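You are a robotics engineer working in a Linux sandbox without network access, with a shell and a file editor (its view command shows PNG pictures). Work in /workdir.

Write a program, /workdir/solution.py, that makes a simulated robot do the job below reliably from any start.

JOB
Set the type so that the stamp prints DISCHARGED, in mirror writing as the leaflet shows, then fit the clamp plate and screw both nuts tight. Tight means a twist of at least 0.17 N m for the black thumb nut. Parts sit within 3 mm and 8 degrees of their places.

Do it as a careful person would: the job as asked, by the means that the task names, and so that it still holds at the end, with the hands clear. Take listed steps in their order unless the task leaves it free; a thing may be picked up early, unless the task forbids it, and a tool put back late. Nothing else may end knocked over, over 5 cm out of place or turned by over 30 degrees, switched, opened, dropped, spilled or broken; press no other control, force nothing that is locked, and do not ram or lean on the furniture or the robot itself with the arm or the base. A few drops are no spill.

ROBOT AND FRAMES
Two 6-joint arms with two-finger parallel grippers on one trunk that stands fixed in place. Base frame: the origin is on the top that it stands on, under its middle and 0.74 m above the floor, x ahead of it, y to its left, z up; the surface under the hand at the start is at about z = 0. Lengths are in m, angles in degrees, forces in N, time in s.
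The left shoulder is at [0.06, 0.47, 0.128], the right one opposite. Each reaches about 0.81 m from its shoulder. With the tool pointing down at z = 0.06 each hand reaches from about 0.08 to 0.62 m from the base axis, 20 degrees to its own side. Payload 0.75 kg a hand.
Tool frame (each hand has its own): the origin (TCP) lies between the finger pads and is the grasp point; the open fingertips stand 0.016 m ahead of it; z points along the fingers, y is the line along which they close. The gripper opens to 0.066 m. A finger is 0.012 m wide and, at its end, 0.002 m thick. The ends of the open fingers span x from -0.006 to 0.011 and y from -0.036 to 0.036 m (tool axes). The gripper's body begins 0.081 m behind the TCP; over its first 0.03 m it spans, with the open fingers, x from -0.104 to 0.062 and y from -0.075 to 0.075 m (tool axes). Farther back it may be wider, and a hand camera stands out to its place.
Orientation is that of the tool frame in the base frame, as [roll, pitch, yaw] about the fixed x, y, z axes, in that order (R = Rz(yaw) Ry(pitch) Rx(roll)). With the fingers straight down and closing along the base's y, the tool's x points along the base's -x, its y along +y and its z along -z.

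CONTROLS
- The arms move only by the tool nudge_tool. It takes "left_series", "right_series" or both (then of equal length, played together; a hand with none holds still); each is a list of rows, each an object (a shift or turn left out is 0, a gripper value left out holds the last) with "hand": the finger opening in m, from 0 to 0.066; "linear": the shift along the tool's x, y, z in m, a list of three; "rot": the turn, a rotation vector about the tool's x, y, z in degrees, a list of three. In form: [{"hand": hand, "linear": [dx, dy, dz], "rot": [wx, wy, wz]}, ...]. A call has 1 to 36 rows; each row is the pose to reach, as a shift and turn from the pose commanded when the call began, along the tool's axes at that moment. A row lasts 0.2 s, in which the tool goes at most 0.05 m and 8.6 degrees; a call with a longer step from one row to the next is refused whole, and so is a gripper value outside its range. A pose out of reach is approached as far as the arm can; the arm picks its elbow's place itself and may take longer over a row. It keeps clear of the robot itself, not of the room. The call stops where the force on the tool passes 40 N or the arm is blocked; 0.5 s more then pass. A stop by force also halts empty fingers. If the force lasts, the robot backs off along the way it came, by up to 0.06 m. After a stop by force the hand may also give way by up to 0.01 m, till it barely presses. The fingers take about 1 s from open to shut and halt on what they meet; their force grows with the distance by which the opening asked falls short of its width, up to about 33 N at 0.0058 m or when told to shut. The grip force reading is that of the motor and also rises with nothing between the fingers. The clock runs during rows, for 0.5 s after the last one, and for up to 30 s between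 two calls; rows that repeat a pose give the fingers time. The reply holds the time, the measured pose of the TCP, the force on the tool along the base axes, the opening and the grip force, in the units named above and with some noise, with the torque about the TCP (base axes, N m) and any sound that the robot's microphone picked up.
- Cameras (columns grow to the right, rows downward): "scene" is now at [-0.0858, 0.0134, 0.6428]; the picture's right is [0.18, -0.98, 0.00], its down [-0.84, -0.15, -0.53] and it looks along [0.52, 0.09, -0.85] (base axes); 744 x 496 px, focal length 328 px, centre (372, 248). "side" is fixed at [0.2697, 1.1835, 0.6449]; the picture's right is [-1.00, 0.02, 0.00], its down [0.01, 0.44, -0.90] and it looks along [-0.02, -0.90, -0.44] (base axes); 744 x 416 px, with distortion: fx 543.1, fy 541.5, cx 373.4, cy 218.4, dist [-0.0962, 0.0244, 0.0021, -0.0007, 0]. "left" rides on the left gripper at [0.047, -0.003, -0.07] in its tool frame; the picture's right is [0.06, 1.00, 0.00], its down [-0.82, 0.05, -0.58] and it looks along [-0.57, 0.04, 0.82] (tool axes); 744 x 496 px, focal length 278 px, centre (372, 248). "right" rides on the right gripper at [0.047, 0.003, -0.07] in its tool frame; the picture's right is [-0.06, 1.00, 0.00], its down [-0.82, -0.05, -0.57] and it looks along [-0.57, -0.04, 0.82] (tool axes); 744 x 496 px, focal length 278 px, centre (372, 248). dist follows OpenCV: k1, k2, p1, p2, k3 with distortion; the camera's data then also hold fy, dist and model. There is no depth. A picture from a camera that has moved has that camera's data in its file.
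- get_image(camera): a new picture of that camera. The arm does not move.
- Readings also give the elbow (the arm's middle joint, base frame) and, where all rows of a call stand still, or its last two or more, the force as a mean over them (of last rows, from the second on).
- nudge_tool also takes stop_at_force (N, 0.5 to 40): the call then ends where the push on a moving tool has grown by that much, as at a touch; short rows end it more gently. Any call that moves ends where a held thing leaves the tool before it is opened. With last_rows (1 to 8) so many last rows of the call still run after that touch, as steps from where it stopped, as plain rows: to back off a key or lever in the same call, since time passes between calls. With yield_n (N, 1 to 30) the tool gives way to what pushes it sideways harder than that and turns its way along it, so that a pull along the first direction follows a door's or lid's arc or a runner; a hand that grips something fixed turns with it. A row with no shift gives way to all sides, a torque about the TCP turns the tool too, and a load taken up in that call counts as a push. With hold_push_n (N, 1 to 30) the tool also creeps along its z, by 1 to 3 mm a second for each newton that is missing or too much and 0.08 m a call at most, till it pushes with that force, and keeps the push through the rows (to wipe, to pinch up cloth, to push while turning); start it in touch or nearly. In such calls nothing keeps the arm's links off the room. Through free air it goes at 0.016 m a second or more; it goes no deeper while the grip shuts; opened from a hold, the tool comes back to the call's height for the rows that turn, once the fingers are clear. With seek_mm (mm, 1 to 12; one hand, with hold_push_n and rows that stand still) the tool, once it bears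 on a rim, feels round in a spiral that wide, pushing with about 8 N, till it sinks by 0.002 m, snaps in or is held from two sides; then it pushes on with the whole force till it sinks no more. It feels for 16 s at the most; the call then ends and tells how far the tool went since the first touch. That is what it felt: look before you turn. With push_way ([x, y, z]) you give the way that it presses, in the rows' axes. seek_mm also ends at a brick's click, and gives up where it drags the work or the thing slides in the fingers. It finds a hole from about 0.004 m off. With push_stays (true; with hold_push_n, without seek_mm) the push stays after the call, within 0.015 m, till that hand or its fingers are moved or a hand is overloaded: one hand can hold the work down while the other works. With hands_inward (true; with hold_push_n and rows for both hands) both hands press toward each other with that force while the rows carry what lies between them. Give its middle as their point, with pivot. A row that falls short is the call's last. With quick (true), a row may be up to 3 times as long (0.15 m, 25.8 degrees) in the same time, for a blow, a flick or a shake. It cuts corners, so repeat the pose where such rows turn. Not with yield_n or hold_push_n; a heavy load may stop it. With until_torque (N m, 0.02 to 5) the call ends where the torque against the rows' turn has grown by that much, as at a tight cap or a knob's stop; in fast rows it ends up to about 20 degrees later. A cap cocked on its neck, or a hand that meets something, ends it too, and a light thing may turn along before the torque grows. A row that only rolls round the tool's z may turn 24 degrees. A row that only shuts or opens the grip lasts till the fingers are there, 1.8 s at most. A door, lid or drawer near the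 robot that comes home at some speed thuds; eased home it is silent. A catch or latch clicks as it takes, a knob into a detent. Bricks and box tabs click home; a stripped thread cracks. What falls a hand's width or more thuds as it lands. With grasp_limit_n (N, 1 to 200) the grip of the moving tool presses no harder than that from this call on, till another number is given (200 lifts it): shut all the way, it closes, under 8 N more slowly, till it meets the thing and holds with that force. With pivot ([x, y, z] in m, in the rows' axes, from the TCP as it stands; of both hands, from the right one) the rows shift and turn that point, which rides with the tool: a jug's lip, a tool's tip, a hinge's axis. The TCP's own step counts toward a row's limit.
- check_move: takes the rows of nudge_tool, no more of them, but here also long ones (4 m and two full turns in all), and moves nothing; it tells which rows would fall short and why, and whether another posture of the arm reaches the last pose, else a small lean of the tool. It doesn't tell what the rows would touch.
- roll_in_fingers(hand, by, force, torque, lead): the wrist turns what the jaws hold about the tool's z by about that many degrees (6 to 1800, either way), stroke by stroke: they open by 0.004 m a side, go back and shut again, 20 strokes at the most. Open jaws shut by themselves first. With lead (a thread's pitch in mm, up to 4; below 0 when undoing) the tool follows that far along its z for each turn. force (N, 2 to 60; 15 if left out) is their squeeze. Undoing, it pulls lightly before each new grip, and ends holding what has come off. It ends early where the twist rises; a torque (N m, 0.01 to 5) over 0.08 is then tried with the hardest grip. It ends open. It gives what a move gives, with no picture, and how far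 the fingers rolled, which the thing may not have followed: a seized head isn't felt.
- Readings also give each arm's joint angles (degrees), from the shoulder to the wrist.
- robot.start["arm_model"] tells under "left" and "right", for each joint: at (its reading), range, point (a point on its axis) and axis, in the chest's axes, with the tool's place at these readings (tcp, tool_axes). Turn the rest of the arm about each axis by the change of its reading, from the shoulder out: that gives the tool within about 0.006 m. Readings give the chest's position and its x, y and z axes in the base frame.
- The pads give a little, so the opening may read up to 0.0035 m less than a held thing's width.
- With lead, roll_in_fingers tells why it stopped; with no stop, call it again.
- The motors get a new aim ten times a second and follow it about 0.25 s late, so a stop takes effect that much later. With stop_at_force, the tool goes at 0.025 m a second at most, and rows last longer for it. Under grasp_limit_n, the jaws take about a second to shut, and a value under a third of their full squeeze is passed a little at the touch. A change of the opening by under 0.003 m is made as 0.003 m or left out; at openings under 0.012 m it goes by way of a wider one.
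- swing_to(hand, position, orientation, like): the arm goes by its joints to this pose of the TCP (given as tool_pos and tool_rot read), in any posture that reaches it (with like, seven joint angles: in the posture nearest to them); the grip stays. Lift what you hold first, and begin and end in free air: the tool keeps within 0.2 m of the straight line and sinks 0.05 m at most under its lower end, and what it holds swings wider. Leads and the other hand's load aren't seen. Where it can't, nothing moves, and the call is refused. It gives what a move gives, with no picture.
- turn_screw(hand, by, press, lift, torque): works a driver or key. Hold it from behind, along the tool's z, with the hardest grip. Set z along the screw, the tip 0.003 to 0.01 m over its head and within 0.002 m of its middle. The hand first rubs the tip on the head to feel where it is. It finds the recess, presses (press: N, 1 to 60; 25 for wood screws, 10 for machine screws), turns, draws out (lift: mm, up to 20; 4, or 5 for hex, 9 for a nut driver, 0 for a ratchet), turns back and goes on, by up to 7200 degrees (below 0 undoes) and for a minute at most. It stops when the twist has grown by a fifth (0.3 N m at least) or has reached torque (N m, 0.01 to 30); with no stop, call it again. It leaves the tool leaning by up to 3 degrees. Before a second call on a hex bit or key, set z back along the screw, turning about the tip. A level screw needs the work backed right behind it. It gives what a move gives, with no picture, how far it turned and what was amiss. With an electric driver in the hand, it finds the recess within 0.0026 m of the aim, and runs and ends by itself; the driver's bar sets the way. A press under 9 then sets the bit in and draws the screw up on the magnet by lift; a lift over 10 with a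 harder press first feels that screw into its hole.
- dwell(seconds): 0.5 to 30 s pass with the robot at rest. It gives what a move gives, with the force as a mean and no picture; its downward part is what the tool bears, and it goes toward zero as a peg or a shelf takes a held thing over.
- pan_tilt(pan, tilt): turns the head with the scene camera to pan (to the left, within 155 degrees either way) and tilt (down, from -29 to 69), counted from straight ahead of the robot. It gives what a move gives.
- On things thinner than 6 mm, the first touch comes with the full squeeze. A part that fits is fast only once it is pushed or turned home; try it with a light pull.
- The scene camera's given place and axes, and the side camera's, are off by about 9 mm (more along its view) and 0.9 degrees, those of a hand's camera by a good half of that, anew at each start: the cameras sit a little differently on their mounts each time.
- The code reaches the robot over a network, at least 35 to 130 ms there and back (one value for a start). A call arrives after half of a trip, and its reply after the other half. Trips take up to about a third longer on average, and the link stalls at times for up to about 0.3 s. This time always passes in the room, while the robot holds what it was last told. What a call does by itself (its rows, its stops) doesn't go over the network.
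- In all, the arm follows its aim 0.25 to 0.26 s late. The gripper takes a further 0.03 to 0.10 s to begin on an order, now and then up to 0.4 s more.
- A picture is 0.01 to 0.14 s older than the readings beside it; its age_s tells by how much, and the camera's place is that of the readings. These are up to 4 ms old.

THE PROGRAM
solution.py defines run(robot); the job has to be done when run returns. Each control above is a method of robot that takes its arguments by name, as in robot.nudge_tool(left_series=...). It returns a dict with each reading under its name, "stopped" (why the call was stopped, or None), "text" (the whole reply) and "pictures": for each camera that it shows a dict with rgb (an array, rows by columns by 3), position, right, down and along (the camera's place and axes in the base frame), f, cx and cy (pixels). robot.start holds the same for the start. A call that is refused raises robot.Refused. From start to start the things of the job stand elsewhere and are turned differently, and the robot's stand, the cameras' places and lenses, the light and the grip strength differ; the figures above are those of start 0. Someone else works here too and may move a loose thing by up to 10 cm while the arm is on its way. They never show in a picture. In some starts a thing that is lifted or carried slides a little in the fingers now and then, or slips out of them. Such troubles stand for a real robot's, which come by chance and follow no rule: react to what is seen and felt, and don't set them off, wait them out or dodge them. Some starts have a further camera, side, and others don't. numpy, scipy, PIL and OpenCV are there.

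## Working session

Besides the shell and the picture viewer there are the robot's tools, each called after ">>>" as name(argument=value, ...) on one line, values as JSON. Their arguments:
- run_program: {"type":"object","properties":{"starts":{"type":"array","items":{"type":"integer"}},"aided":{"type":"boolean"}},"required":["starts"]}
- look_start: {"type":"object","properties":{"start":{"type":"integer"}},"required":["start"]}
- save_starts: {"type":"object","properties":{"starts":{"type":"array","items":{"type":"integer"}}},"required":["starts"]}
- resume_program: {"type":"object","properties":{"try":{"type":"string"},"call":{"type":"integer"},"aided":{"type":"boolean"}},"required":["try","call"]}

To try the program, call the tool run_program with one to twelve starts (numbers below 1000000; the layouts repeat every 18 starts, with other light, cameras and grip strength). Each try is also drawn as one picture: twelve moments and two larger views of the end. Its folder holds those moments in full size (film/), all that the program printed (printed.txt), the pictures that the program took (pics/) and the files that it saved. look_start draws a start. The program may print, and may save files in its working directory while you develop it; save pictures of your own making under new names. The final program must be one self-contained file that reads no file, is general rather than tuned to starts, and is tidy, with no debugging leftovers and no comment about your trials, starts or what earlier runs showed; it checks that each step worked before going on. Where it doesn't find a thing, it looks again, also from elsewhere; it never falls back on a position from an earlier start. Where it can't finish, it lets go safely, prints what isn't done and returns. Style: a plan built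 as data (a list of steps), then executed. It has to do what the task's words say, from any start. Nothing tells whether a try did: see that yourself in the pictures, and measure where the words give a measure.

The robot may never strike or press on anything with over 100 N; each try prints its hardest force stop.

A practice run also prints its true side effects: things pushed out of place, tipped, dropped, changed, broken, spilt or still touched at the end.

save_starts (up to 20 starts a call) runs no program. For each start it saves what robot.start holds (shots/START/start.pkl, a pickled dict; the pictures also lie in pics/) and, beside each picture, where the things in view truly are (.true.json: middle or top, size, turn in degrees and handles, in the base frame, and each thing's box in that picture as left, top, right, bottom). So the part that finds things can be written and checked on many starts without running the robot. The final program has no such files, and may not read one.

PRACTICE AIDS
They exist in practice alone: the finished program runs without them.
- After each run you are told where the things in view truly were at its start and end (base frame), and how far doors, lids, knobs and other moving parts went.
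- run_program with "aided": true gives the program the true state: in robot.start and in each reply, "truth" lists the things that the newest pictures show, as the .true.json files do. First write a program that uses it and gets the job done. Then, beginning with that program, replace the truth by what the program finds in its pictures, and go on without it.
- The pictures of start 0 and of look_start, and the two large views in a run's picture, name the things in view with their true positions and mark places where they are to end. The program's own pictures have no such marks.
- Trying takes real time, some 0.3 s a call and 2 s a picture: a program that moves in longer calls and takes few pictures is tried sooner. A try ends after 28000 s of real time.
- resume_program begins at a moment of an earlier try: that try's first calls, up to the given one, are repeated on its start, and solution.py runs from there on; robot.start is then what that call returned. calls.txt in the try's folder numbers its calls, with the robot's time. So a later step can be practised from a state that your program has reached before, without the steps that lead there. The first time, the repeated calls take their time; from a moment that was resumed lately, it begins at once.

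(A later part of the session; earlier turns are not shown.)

```bash
cd /workdir && cat parts/a_geometry.py && cat parts/d_*.py
```

```text
"""Sets the stamp's type to DISCHARGED, fits the clamp plate and screws both nuts tight.

Lengths are in mm. Poses are 4 x 4 matrices in the board frame: its origin lies on the table under the
middle of the holder, x points to the leaflet, y along the holder to the robot's left, z up.
The arms' readings are some degrees off, so each arm first calibrates itself against the board's edges
with its own camera. Every loose part is then found, taken and placed by what the hand cameras show.
"""
import copy
import functools
import itertools

import cv2
import numpy as np
from numpy.linalg import inv, norm
from scipy.spatial.transform import Rotation

WORD = "DISCHARGED"
SIDES = ("left", "right")

BOARD_TOP = 10.0
BOARD_X, BOARD_Y = (-115.0, 155.0), 330.0
POCKETS = [(x, s * y) for x in (45, -55) for y in (180, 235, 290) for s in (1, -1)]
SLOT_PITCH, SLOT_FLOOR, SLOT_RIM = 13.48, 72.0, 80.2
STUD_Y, COLLAR_TOP, PLATE_TOP, STUD_TOP = 98.0, 81.2, 86.2, 95.0
FINGER_TIP = 15.25
DOWN = np.diag([-1.0, 1.0, -1.0, 1.0])


class Failed(Exception):
    """A step, or one attempt at it, did not work."""


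# ---------------------------------------------------------------- poses

def shift(x=0.0, y=0.0, z=0.0):
    pose = np.eye(4)
    pose[:3, 3] = x, y, z
    return pose


def exp6(twist):
    """The pose for a shift and a rotation vector."""
    pose = shift(*twist[:3])
    pose[:3, :3] = cv2.Rodrigues(np.array(twist[3:], float))[0]
    return pose


def log6(pose):
    return np.r_[pose[:3, 3], Rotation.from_matrix(pose[:3, :3]).as_rotvec()]


def turn(x=0.0, y=0.0, z=0.0):
    """The pose for a rotation vector in degrees."""
    return exp6(np.radians([0, 0, 0, x, y, z]))


def hanging(x, y, z, yaw=0.0, pitch=0.0):
    """A tool pose with the fingers down. At yaw 0 the camera is on the robot's side, at -90 on its left."""
    return shift(x, y, z) @ turn(z=yaw) @ DOWN @ turn(y=pitch)


def frame(origin, axes):
    pose = shift(*origin)
    pose[:3, :3] = Rotation.from_matrix(np.transpose(axes)).as_matrix()
    return pose


def apply(pose, points):
    return np.asarray(points, float) @ pose[:3, :3].T + pose[:3, 3]


def skew(v):
    return np.array([[0, -v[2], v[1]], [v[2], 0, -v[0]], [-v[1], v[0], 0]])


def adjoint(pose):
    """Carries a twist from the pose's own frame into the frame that it is given in."""
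    carry = np.kron(np.eye(2), pose[:3, :3])
    carry[:3, 3:] = skew(pose[:3, 3]) @ pose[:3, :3]
    return carry


def spread(mm, degrees):
    """A covariance of twists from standard deviations, one for all three axes or one for each."""
    return np.diag(np.r_[np.ones(3) * mm, np.ones(3) * np.radians(degrees)] ** 2)


def heading(pose, axis=0):
    return np.degrees(np.arctan2(pose[1, axis], pose[0, axis]))


def lean(pose):
    """The angle in degrees between the pose's z and the vertical."""
    return np.degrees(np.arccos(np.clip(pose[2, 2], -1, 1)))


def apart(pose, other):
    """How far two poses are apart, a degree counting like 1.75 mm."""
    return norm(log6(inv(pose) @ other) * (1, 1, 1, 100, 100, 100))


def wrap(degrees, period=360):
    return (degrees + period / 2) % period - period / 2


# ---------------------------------------------------------------- finding the loose parts

def arc(u, v, wide, high, start, end):
    angles = np.radians(np.linspace(start, end, 18))
    return list(zip(u + wide * np.cos(angles), v + high * np.sin(angles)))


# The strokes of the raised letters as (y, x) in a slug's frame: its origin under the foot, x to the letter's top.
STROKES = {
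    "A": [[(-3.6, -5.6), (0, 5.6), (3.6, -5.6)], [(-2.3, -2.2), (2.3, -2.2)]],
    "C": [arc(0, 0, 3.6, 5.6, 42, 318)],
    "D": [[(-3.6, -5.6), (-3.6, 5.6), *arc(-0.5, 0, 4.1, 5.6, 90, -90), (-3.6, -5.6)]],
    "E": [[(3.6, 5.6), (-3.6, 5.6), (-3.6, -5.6), (3.6, -5.6)], [(-3.6, 0), (2.2, 0)]],
    "G": [[*arc(0, 0, 3.6, 5.6, 42, 352), (0.5, -0.8)]],
    "H": [[(-3.6, -5.6), (-3.6, 5.6)], [(3.6, -5.6), (3.6, 5.6)], [(-3.6, 0), (3.6, 0)]],
    "I": [[(0, -5.6), (0, 5.6)], [(-2.2, 5.6), (2.2, 5.6)], [(-2.2, -5.6), (2.2, -5.6)]],
    "N": [[(-3.6, -5.6), (-3.6, 5.6), (3.6, -5.6), (3.6, 5.6)]],
    "R": [[(-3.6, -5.6), (-3.6, 5.6), *arc(0.4, 2.6, 3.2, 3, 90, -90), (-3.6, -0.4)], [(0, -0.4), (3.6, -5.6)]],
    "S": [[*arc(0, 2.8, 3.6, 2.8, 20, 270), *arc(0, -2.8, 3.6, 2.8, 90, -160)]],
    "T": [[(-3.6, 5.6), (3.6, 5.6)], [(0, 5.6), (0, -5.6)]],
}
SYMMETRIC = "HINS"
LETTER_Z = 29.0

SLUG = Solid([box((-11, 11), (-5.5, 5.5), (0, 8)), box((-8, 8), (-5.5, 5.5), (8, 27.5))], step=1.5)
ROUGH_SLUG = Solid(SLUG.boxes, step=4)
NUT_WIDTH, NUT_HEIGHT, NUT_BOSS = 24.0, 12.5, 3.5
NUT = Solid([box((-x, x), (-y, y), (NUT_BOSS, NUT_HEIGHT), 0) for x, y, *_ in ring(0, 0, 0, 12.1, 24)[1:6]]
            + [box((-x, x), (-y, y), (0, NUT_BOSS), 0) for x, y, *_ in ring(0, 0, 0, 7.9)[1:3]],
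            [ring(0, 0, NUT_HEIGHT, 12.2, 40), ring(0, 0, NUT_BOSS, 12.2, 40), ring(0, 0, 0, 8, 28),
             ring(0, 0, NUT_HEIGHT, 3.6)])
PLATE = Solid([box((s * 9, s * 19), (-68.5, 68.5), (0, 5)) for s in (1, -1)]
              + [box((-19, 19), (s * 68.5, s * 110), (0, 5)) for s in (1, -1)],
              [ring(0, s * STUD_Y, 5, 3.3) for s in (1, -1)])
SOLIDS = {"slug": SLUG, "nut": NUT, "plate": PLATE}
HOLDER_HULL = np.array(list(itertools.product((-19, 19), (-112, 112), (60, 80))))
HOLDER_RED_EDGE = [(20, 111, 66), (20, -111, 66), (-20, -111, 66), (-20, 111, 66)]

# The poses in which a part that is not upright rests on level ground.
ON_SIDE, ON_EDGE = shift(z=5.5) @ turn(x=90) @ shift(z=-14), shift(z=10) @ turn(y=98.7) @ shift(z=-14)
ON_LETTER = shift(z=30) @ turn(x=180)
ON_RIM, UPSIDE_DOWN = shift(z=12.2) @ turn(x=90) @ shift(z=-8), shift(z=NUT_HEIGHT) @ turn(x=180)
RESTS = {"slug": [rest @ turn(z=spin) for rest in (ON_SIDE, ON_EDGE) for spin in (0, 180)],
         "nut": [ON_RIM @ turn(z=spin) for spin in range(0, 360, 45)]}
PLATE_HOME = shift(110, 0, 18)
# The levels on which parts are looked for, each with its ranges in x and y.
GROUNDS = [(BOARD_TOP, (-145, 185), (-360, 360)), (0, (-320, 290), (-520, 520)), (23, (70, 150), (-130, 130)),
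           (SLOT_FLOOR, (-40, 40), (-130, 130)), (SLOT_RIM, (-40, 40), (-100, 100))]


def lettered_slug(letter):
    """A slug's solid with the edges of its raised letter."""
    middle = np.vstack([line((a[1], a[0], 0), (b[1], b[0], 0), int(4 * norm(np.subtract(a, b))) + 1)
                        for stroke in STROKES[letter] for a, b in zip(stroke, stroke[1:])
                        if norm(np.subtract(a, b)) > 0.01])
    aside = np.c_[np.cross(middle[::5, 3:], (0, 0, 1)), 0 * middle[::5, 3:]]
    outline = np.vstack([middle[::5] + aside, middle[::5] - aside])
    outline = outline[norm(outline[:, None, :3] - middle[:, :3], axis=2).min(1) > 0.9]
    core = [box((x - 0.65, x + 0.65), (y - 0.65, y + 0.65), (27.5, 30), 0) for x, y in middle[::4, :2]]
    return Solid([*SLUG.boxes, *core], [outline + (0, 0, z, 0, 0, 0) for z in (27.6, 30)], step=1.5)


class Part:
    """A loose part where it was last seen."""

    def __init__(self, kind, pose, letter=None):
        self.kind, self.pose, self.letter, self.solid = kind, pose, letter, SOLIDS[kind]
        self.score, self.fitted = 0.0, False

    def at(self, pose):
        return Part(self.kind, pose, self.letter)

    @property
    def corners(self):
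        return apply(self.pose, [c for b in self.solid.boxes for c in itertools.product(b[0:6:3], b[1:6:3], b[2:6:3])])

    @property
    def middle(self):
        return apply(self.pose, (0, 0, self.solid.boxes[:, 5].max() / 2))

    @property
    def upright(self):
        return lean(self.pose) < 20

    @property
    def level(self):
        """This part without its lean."""
        pose = turn(z=heading(self.pose))
        return self.at(shift(*self.middle - self.at(pose).middle) @ pose)


def on_board(x, y, margin=0.0):
    return BOARD_X[0] + margin < x < BOARD_X[1] - margin and abs(y) < BOARD_Y - margin


def can_rest(x, y, ground):
    """Whether a part's middle can be at this place with a ground of this height under it."""
    if ground > 60:
        return abs(x) < 18 and (abs(y) < 78 if ground > SLOT_FLOOR else abs(y) < 112)
    if ground:
        return on_board(x, y, -4)
    return not on_board(x, y, -2) and not (x > 175 and abs(y) < 190)


def redness(view):
    red, green, blue = np.moveaxis(cv2.GaussianBlur(view.rgb.astype(np.float32), (0, 0), 0.5), 2, 0)
    return np.maximum((red - green - 1.5 * abs(green - blue)) / (red + 25), 0)


def top_view(views, x, y, z, scale):
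    """The level z within the ranges x and y as seen from straight above, pieced together from the nearest views."""
    size = np.round(scale * np.r_[np.ptp(x), np.ptp(y)]).astype(int)
    xs, ys = ((np.arange(n) - (n - 1) / 2) / scale for n in size)
    xs, ys = np.float32(np.mean(x) + xs), np.float32(np.mean(y) - ys)
    to_board = np.array([[1 / scale, 0, xs[0]], [0, -1 / scale, ys[0]], [0, 0, z], [0, 0, 1]])
    total, weights = np.zeros((size[1], size[0], 4), np.float32), np.zeros(size[::-1], np.float32)
    for view in views:
        if view.layers is None:
            view.layers = np.dstack([view.rgb.astype(np.float32), redness(view)])
        usable = np.pad(view.free[1:-1, 1:-1], 1)
        if z < 60:
            cv2.fillConvexPoly(usable, cv2.convexHull(view.project(HOLDER_HULL).astype(np.int32)), 0)
        lens = np.c_[view.focal * np.eye(3, 2), np.r_[(view.size - 1) / 2, 1]]
        warp = lens @ inv(view.pose)[:3] @ to_board
        layers, weight = (cv2.warpPerspective(a, warp, size, flags=cv2.INTER_LINEAR | cv2.WARP_INVERSE_MAP)
                          for a in (view.layers, np.minimum(cv2.distanceTransform(usable, cv2.DIST_L2, 3), 12)))
        eye = np.float32(view.pose[:3, 3])
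        nearness = 4e4 / ((xs - eye[0]) ** 2 + (ys[:, None] - eye[1]) ** 2 + (eye[2] - np.float32(z)) ** 2)
        ahead = warp[2, 0] * np.arange(size[0]) + warp[2, 1] * np.arange(size[1])[:, None] + warp[2, 2] > 0
        weight *= weight * nearness ** 4 * ahead
        total += layers * weight[..., None]
        weights += weight
    total /= weights[..., None] + 1e-9
    top = View(total[..., :3], 1e4 * scale, shift(np.mean(x), np.mean(y), z + 1e4) @ turn(x=180))
    top.free = cv2.erode(np.uint8(weights > 0.01), np.ones((5, 5)))
    top.layers = total
    return top


def summits(values, radius, least, count):
    """The pixels of the highest local maxima."""
    rows, columns = np.nonzero((values >= cv2.dilate(values, np.ones((2 * radius + 1,) * 2))) & (values > least))
    return np.c_[columns, rows][np.argsort(-values[rows, columns])[:count]]


def letter_template(letter, yaw):
    """A letter from above on 40 x 40 pixels of half a millimetre, with zero mean and unit norm."""
    canvas = np.zeros((160, 160), np.float32)
    for stroke in STROKES[letter]:
        points = np.array(stroke)[:, ::-1] @ turn(z=yaw)[:2, :2].T * (8, -8) + 79.5
        cv2.polylines(canvas, [np.round(points * 16).astype(np.int32)], False, 1, 17, shift=4)
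    canvas = cv2.GaussianBlur(canvas, (0, 0), 4).reshape(40, 4, 40, 4).mean((1, 3)).ravel()
    return (canvas - canvas.mean()) / norm(canvas - canvas.mean())


READINGS = [(letter, yaw) for letter in STROKES for yaw in range(0, 180 if letter in SYMMETRIC else 360, 6)]
TEMPLATES = np.array([letter_template(*reading) for reading in READINGS])


def read_letter(views, x, y, z, reach=4):
    """The letter near this point: the slug's pose, the letter, how well it fits and its lead over other readings."""
    span = np.array([-10 - reach, 10 + reach])
    red = top_view(views, x + span, y + span, z, 2).layers[..., 3]
    windows = np.lib.stride_tricks.sliding_window_view(red, (40, 40))
    windows = windows.reshape(-1, 1600) - windows.mean((2, 3)).reshape(-1, 1)
    matches = windows @ TEMPLATES.T / np.sqrt((windows ** 2).sum(1, keepdims=True) + 0.1)
    window, best = np.unravel_index(matches.argmax(), matches.shape)
    letter, yaw = READINGS[best]
    rivals = [k for k, (other, turned) in enumerate(READINGS)
              if other != letter or abs(wrap(turned - yaw, 180 if letter in SYMMETRIC else 360)) > 40]
    row, column = divmod(window, 4 * reach + 1)
    pose = shift(x + column / 2 - reach, y - row / 2 + reach, z - LETTER_Z) @ turn(z=yaw)
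    return pose, letter, matches.max(), matches.max() - matches[:, rivals].max()


def best_views(views, point, count):
    """The nearest views that show the surroundings of a point."""
    if len(views) == 1:
        return views
    around = point + np.array([(0, 0, 0), (10, 0, 0), (-10, 0, 0), (0, 10, 0), (0, -10, 0)])
    showing = [view for view in views if view.shows(view.project(around)).sum() >= 4
               and not hidden(BOARD.boxes, view.pose[:3, 3], around[:1])[0]]
    return sorted(showing, key=lambda view: norm(view.pose[:3, 3] - point))[:count]


def fit_resting(part, views, mm=2.0, degrees=6.0, stages=((5, 2), (3, 1), (3, 0.6)), count=3):
    """Refines the pose of a part that rests on something level."""
    carry = adjoint(inv(part.pose) @ shift(*part.middle))
    covariance = carry @ spread((mm, mm, 0.5), (0.7, 0.7, degrees)) @ carry.T
    sightings = [(part.solid, view) for view in best_views(views, part.middle, count)]
    part.pose, part.score, _ = fit(sightings, part.pose, covariance, stages)
    return part


def upright_slug(views, x, y, ground, reach=4):
    pose, letter, match, lead = read_letter(views, x, y, ground + LETTER_Z, reach)
    if match < 0.78:
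        return None
    slug = fit_resting(Part("slug", pose, letter if lead > 0.035 else None), views, 0.7, 3, ((3, 1), (3, 0.6)))
    slug.score += match - 0.6
    return slug if slug.score > 0.55 else None


def outline_matches(top, solid, rest, yaws):
    """For each pixel of a top view: how well a solid's outline fits there at best, and at which yaw."""
    maps = np.pad(top.edge_map(1.3), ((0, 0), (25, 25), (25, 25)))
    (width, height), middle = top.size, top.pose[:2, 3]
    best, turned = np.full((height, width), -1, np.float32), np.zeros((height, width), np.float32)
    blank = View(np.zeros((51, 51, 3)), top.focal, top.pose)
    for yaw in yaws:
        _, pixels, normals = blank.edges(solid, shift(*middle) @ turn(z=yaw) @ rest)
        directions = np.round(np.arctan2(normals[:, 1], normals[:, 0]) / np.pi * 8).astype(int) % 8
        total = np.zeros_like(best)
        for direction, (u, v) in zip(directions, np.round(pixels).astype(int)):
            total += maps[direction, v:v + height, u:u + width]
        total /= len(pixels)
        turned[total > best] = yaw
        best = np.maximum(best, total)
    return best, turned


def red_tip(slug, views):
    """How much redder a lying slug is at its letter's end than at its foot."""
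    ends = [apply(slug.pose, list(itertools.product(range(-6, 7), (-4, -2, 0, 2, 4), (z, z + 1)))) for z in (28.5, -2)]
    differences = [0.0]
    for view in best_views(views, slug.middle, 6):
        pixels = [np.clip(view.project(end) + 0.5, 0, view.size - 1).astype(int) for end in ends]
        letter, foot = (np.percentile(view.layers[p[:, 1], p[:, 0], 3], 85) for p in pixels)
        differences.append(letter - foot)
    return max(differences) + min(differences)


def resting_parts(views, ground, kind, rest, height):
    """The parts that rest on one ground in one way, found by their outline at this height."""
    level, x, y = ground
    top = top_view(views, x, y, level + height, 1)
    flips = (0, 180) if kind == "slug" else (0,)
    matches, turned = outline_matches(top, SOLIDS[kind], rest, range(0, 360, 10) if kind == "slug" else [0])
    places = [(top.on_level(p, level + height)[:2], turned[p[1], p[0]]) for p in summits(matches, 6, 0.1, 400)]
    for (place, yaw), flip in itertools.product([p for p in places if can_rest(*p[0], level)][:25], flips):
        part = fit_resting(Part(kind, shift(*place, level) @ turn(z=yaw + flip) @ rest), views)
        if kind == "slug" and part.score > 0.3:
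            red = red_tip(part, views)
            like_fixture = level > 20 or min(norm(place - pocket) for pocket in POCKETS) < 14
            part.score += np.clip(red, -0.15, 0.1) - like_fixture * (0.25 if red < 0.12 else 0.12)
        if kind == "slug" and part.score > 0.5:
            yield part
        if kind == "nut" and part.score > 0.45:
            flipped = fit_resting(part.at(part.pose @ UPSIDE_DOWN), views)
            part.pose = flipped.pose if flipped.score > part.score - 0.08 else part.pose
            yield part


def find_parts(views, known=()):
    """All slugs and nuts that the views show, other than the known ones."""
    found = []
    for ground in GROUNDS:
        level, x, y = ground
        top = top_view(views, x, y, level + LETTER_Z, 1)
        strokes = cv2.morphologyEx(top.layers[..., 3], cv2.MORPH_TOPHAT, np.ones((6, 6)))
        places = [top.on_level(pixel, level + LETTER_Z)[:2]
                  for pixel in summits(cv2.GaussianBlur(strokes, (0, 0), 4.5), 7, 0.012, 60)]
        found += [upright_slug(views, *place, level) for place in places if can_rest(*place, level)]
        for rest in (("slug", ON_SIDE, 11), ("slug", ON_EDGE, 18), ("nut", np.eye(4), NUT_HEIGHT)):
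            found += resting_parts(views, ground, *rest)
    parts = list(known)
    for part in sorted(filter(None, found), key=lambda part: -part.score):
        gaps = [(part.middle - other.middle) * (1, 1, 0.3) for other in parts if other.kind != "plate"]
        if all(norm(gap) > (11 if part.letter and abs(gap[2]) < 1 else 16) for gap in gaps):
            parts.append(part)
    return parts[len(known):]


def nut_seat(sign):
    return shift(0, sign * STUD_Y, PLATE_TOP)


def nuts_on_studs(views):
    """The nuts that are on a stud, however far down."""
    for sign in (1, -1):
        nuts = [fit_resting(Part("nut", shift(z=z) @ nut_seat(sign)), views, 0.7) for z in (0, 2, 4, 6, 8)]
        nut = max(nuts, key=lambda nut: nut.score)
        if nut.score > 0.35:
            nut.fitted = True
            yield nut


def brass(rgb):
    """How surely each pixel is brass, from 0 to 1. Glare counts neither way."""
    red, green, blue = np.moveaxis(rgb, 2, 0)
    return np.clip(((green - blue) / (red + 12) - 0.33) / 0.12, ColourSearch.EVEN * (green > 245), 1)


def black(rgb):
    """How surely each pixel belongs to something small and black, from 0 to 1."""
    around = cv2.morphologyEx(rgb.max(2), cv2.MORPH_CLOSE, np.ones((41, 41)))
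    return np.clip((0.55 - rgb.max(2) / (around + 10)) / 0.15, 0, 1)


class ColourSearch:
    """Finds a part however it lies: points on it have its colour in all views, points round it have not."""
    EVEN = 0.23

    def __init__(self, kind, views, colour, inside, outside):
        self.kind, self.views, self.chance = kind, views, np.random.default_rng(0)
        self.probes = np.float32(inside + outside)
        self.weights = np.r_[np.ones(len(inside)), np.full(len(outside), -0.6)] / len(inside) / max(len(views), 1)
        self.maps = [(colour(cv2.GaussianBlur(np.float32(view.rgb), (0, 0), 0.7)) - self.EVEN)
                     * np.pad(view.free[1:-1, 1:-1], 1) for view in views]

    def merits(self, poses):
        total = np.zeros(len(poses))
        for view, colour in zip(self.views, self.maps):
            to_camera = np.float32(inv(view.pose) @ poses)
            local = self.probes @ to_camera[:, :3, :3].transpose(0, 2, 1) + to_camera[:, None, :3, 3]
            pixels = np.clip(view.pixels(local) + 0.5, 0, view.size - 1).astype(int)
            total += colour[pixels[..., 1], pixels[..., 0]] @ self.weights
        return total

    def best(self, poses):
        return poses[np.argsort(-self.merits(poses))[:15]]

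    def climb(self, poses, mm, degrees):
        """The best pose near these, by ever smaller jolts."""
        for scale in np.geomspace(1, 0.1, 12):
            twists = self.chance.normal(0, scale, (60, 6)) * np.sqrt(np.diag(spread(mm, degrees)))
            jolts = [np.eye(4), *map(exp6, twists * (self.chance.random((60, 6)) < 0.6))]
            poses = self.best((poses[:, None] @ jolts).reshape(-1, 4, 4))
        return poses[0]

    def choose(self, guesses, degrees):
        """The part at the guess that its edges bear out best, or None."""
        parts = [Part(self.kind, guess) for guess in guesses]
        for part in parts:
            sightings = [(part.solid, view) for view in best_views(self.views, part.middle, 6)]
            part.pose, part.score, _ = fit(sightings, part.pose, spread(3, degrees))
        scores = np.array([part.score for part in parts])
        totals = (scores + self.merits(np.array([part.pose for part in parts]))) * (scores > 0.38)
        return parts[totals.argmax()] if totals.max() > 0.7 else None


def levelled(part, views, within):
    """The part fitted as resting upright, if it leans by less than this."""
    if part is None or lean(part.pose) > within:
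        return part
    return fit_resting(part.level, views, degrees=2, count=5)


def find_plate(views):
    """The clamp plate, or None."""
    def points(xs, ys):
        return list(itertools.product(xs, ys, (2.5,)))

    search = ColourSearch("plate", views, brass,
                          points((-15, 15), range(-105, 106, 21)) + points((0,), (-107, -86, -74, 74, 86, 107)),
                          points((-24, 24), range(-100, 101, 25)) + points((-12, 0, 12), (-115, 115))
                          + points((0,), range(-60, 61, 24)))
    moves = shifts(np.arange(-200, 241, 10), np.arange(-400, 401, 20), (12, 35, 60, 80, 100))
    rough = search.best(np.vstack([search.best(moves @ turn(z=yaw)) for yaw in range(0, 180, 10)]))
    poses = [search.climb(rough @ turn(y=roll), 8, (3, 12, 3)) for roll in (0, -35, 35, -70, 70)]
    poses = [pose if pose[2, 2] > 0 else pose @ shift(z=5) @ turn(y=180) for pose in poses]
    return levelled(search.choose([*poses, PLATE_HOME], (1.5, 8, 1.5)), views, 7)


def find_stray_nut(views, known):
    """A further nut that stands on its rim, leans or lies beside a stud, or None."""
    def points(radius, heights):
        return [(x, y, z) for z in heights for x, y, *_ in ring(0, 0, 0, radius, 8)]

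    views = [view.without(part for part in known if part.kind == "nut") for view in views]
    search = ColourSearch("nut", views, black, points(10.5, (5, 11)), points(16, (8,)) + points(11.5, (-1, 16)))
    ground = shifts(np.arange(-200, 241, 5), np.arange(-450, 451, 5), 12)
    zones = [ground[(abs(ground[:, :2, 3]) > (30, 120)).any(1)],
             *(shifts(np.arange(-15, 16, 5), s * np.arange(80, 116, 5), PLATE_TOP) for s in (1, -1))]
    tilts = [shift(z=8) @ turn(x, y) @ shift(z=-8) for x, y in ((0, 0), (180, 0), (90, 0), (-90, 0), (0, 90), (0, -90))]
    poses = [search.climb(rough @ tilt, 4, 20) for rough in map(search.best, zones) for tilt in tilts]
    beside_type = [pose for pose in poses if pose[2, 3] < 60 or abs(apply(pose, (0, 0, 8))[1]) > 76]
    return levelled(search.choose(beside_type, (8, 8, 0.1)), views, 20)


def red_spots(views, count):
    """The points over the table that are reddest in several near views."""
    reds, points = [], []
    for view in views:
        red = np.clip((redness(view) - 0.25) / 0.2, 0, 1) * np.pad(view.free[8:-8, 8:-8], 8)
        cv2.polylines(red, [view.project(HOLDER_RED_EDGE).astype(np.int32)], True, 0, 7)
        reds.append(cv2.GaussianBlur(red, (0, 0), 2.5))
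        points += [view.on_level(pixel, z) for pixel in summits(reds[-1], 8, 0.02, 60)
                   if (abs(view.on_level(pixel, 0)[:2]) < (450, 560)).all() for z in range(2, 122, 2)]
    points = np.reshape(points, (-1, 3))
    points, votes, spots = points[distances(points, np.array(LEAFLET)) > 5], [], []
    for view, red in zip(views, reds):
        column, row = np.clip(view.project(points) + 0.5, 0, view.size - 1).astype(int).T
        votes.append(np.sqrt(red[row, column]) * (norm(points - view.pose[:3, 3], axis=1) < 330))
    votes = np.sort(votes, 0)[:-1].sum(0)
    while len(spots) < count and votes.max(initial=0) > 0.1:
        spots.append(points[votes.argmax()])
        votes *= norm(points - spots[-1], axis=1) > 14
    return spots


def slug_merits(views, poses, blur):
    """How well a slug's edges lie on those in the views for each pose, or 0 where it would be inside something."""
    points, tangents, boxes = map(np.float32, (ROUGH_SLUG.points, ROUGH_SLUG.tangents, ROUGH_SLUG.boxes))
    total = np.zeros(len(poses))
    for view in views:
        to_camera = np.float32(inv(view.pose) @ poses)
        axes, origin = to_camera[:, :3, :3], to_camera[:, None, :3, 3]
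        pixels, ahead = (view.pixels(p @ axes.transpose(0, 2, 1) + origin) for p in (points, points + tangents))
        du, dv = np.moveaxis(ahead - pixels, 2, 0)
        direction = np.round(np.arctan2(-du, dv) / np.pi * 8).astype(int) % 8
        nearer = (points - 0.004 * origin @ axes)[:, :, None]
        visible = ~((nearer > boxes[:, :3]) & (nearer < boxes[:, 3:6])).all(3).any(2)
        column, row = np.moveaxis(np.clip(pixels + 0.5, 0, view.size - 1).astype(int), 2, 0)
        total += (view.edge_map(blur)[direction, row, column] * visible).sum(1) / visible.sum(1)
    room = [distances(poses[:, :3] @ (0, 0, z, 1), FIXTURES[:3]) for z in (4, 24)]
    return total * (np.min(room, 0) > 2)


def propped_slug(views, spot):
    """The slug, tilted in any way, that fits best with its letter near a spot. Many guesses climb side by side."""
    def jolts(count, mm, degrees, height):
        twists = chance.normal(0, np.sqrt(np.diag(spread(mm, degrees))), (count, 6))
        return shift(z=height) @ [np.eye(4), *map(exp6, twists)] @ shift(z=-height)

    views, chance = best_views(views, spot, 5), np.random.default_rng(0)
    if len(views) < 2:
        return None
    poses = shift(*spot) @ shift(z=-LETTER_Z) @ jolts(4000, 2.5, 200, LETTER_Z)
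    poses = poses[np.argsort(-slug_merits(views, poses, 2))[:100]]
    for scale in np.geomspace(1, 0.2, 12):
        tries = (poses[:, None] @ jolts(10, 2 * scale, 10 * scale, 18)).reshape(-1, 4, 4)
        at_spot = norm(tries[:, :3] @ (0, 0, LETTER_Z, 1) - spot, axis=1) < 9
        merits = (slug_merits(views, tries, 2 if scale > 0.5 else 1) * at_spot).reshape(len(poses), -1)
        poses = tries[np.arange(len(poses)) * merits.shape[1] + merits.argmax(1)]
    carry, slug = adjoint(shift(z=14)), Part("slug", None)
    fits = [fit([(SLUG, view) for view in views], pose, carry @ spread(2, 8) @ carry.T, FINE)[:2]
            for pose in poses[np.argsort(-merits.max(1))[:8]]]
    slug.pose, slug.score = max(fits, key=lambda found: found[1])
    return slug if slug.score > 0.48 else None


def find_stray_slug(views, known):
    """A further slug that leans on something or stands on its letter, or None."""
    def best(slugs):
        further = (slug for slug in slugs if slug and all(norm(slug.middle - part.middle) > 11 for part in known))
        return max(further, key=lambda slug: slug.score, default=None)

    known = [part for part in known if part.kind == "slug"]
    letters = [part.at(part.pose @ shift(z=2.5)) for part in known]
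    return (best(propped_slug(views, spot) for spot in red_spots([view.without(letters) for view in views], 6))
            or best(slug for ground in GROUNDS[:2] for slug in resting_parts(views, ground, "slug", ON_LETTER, 30)))
```

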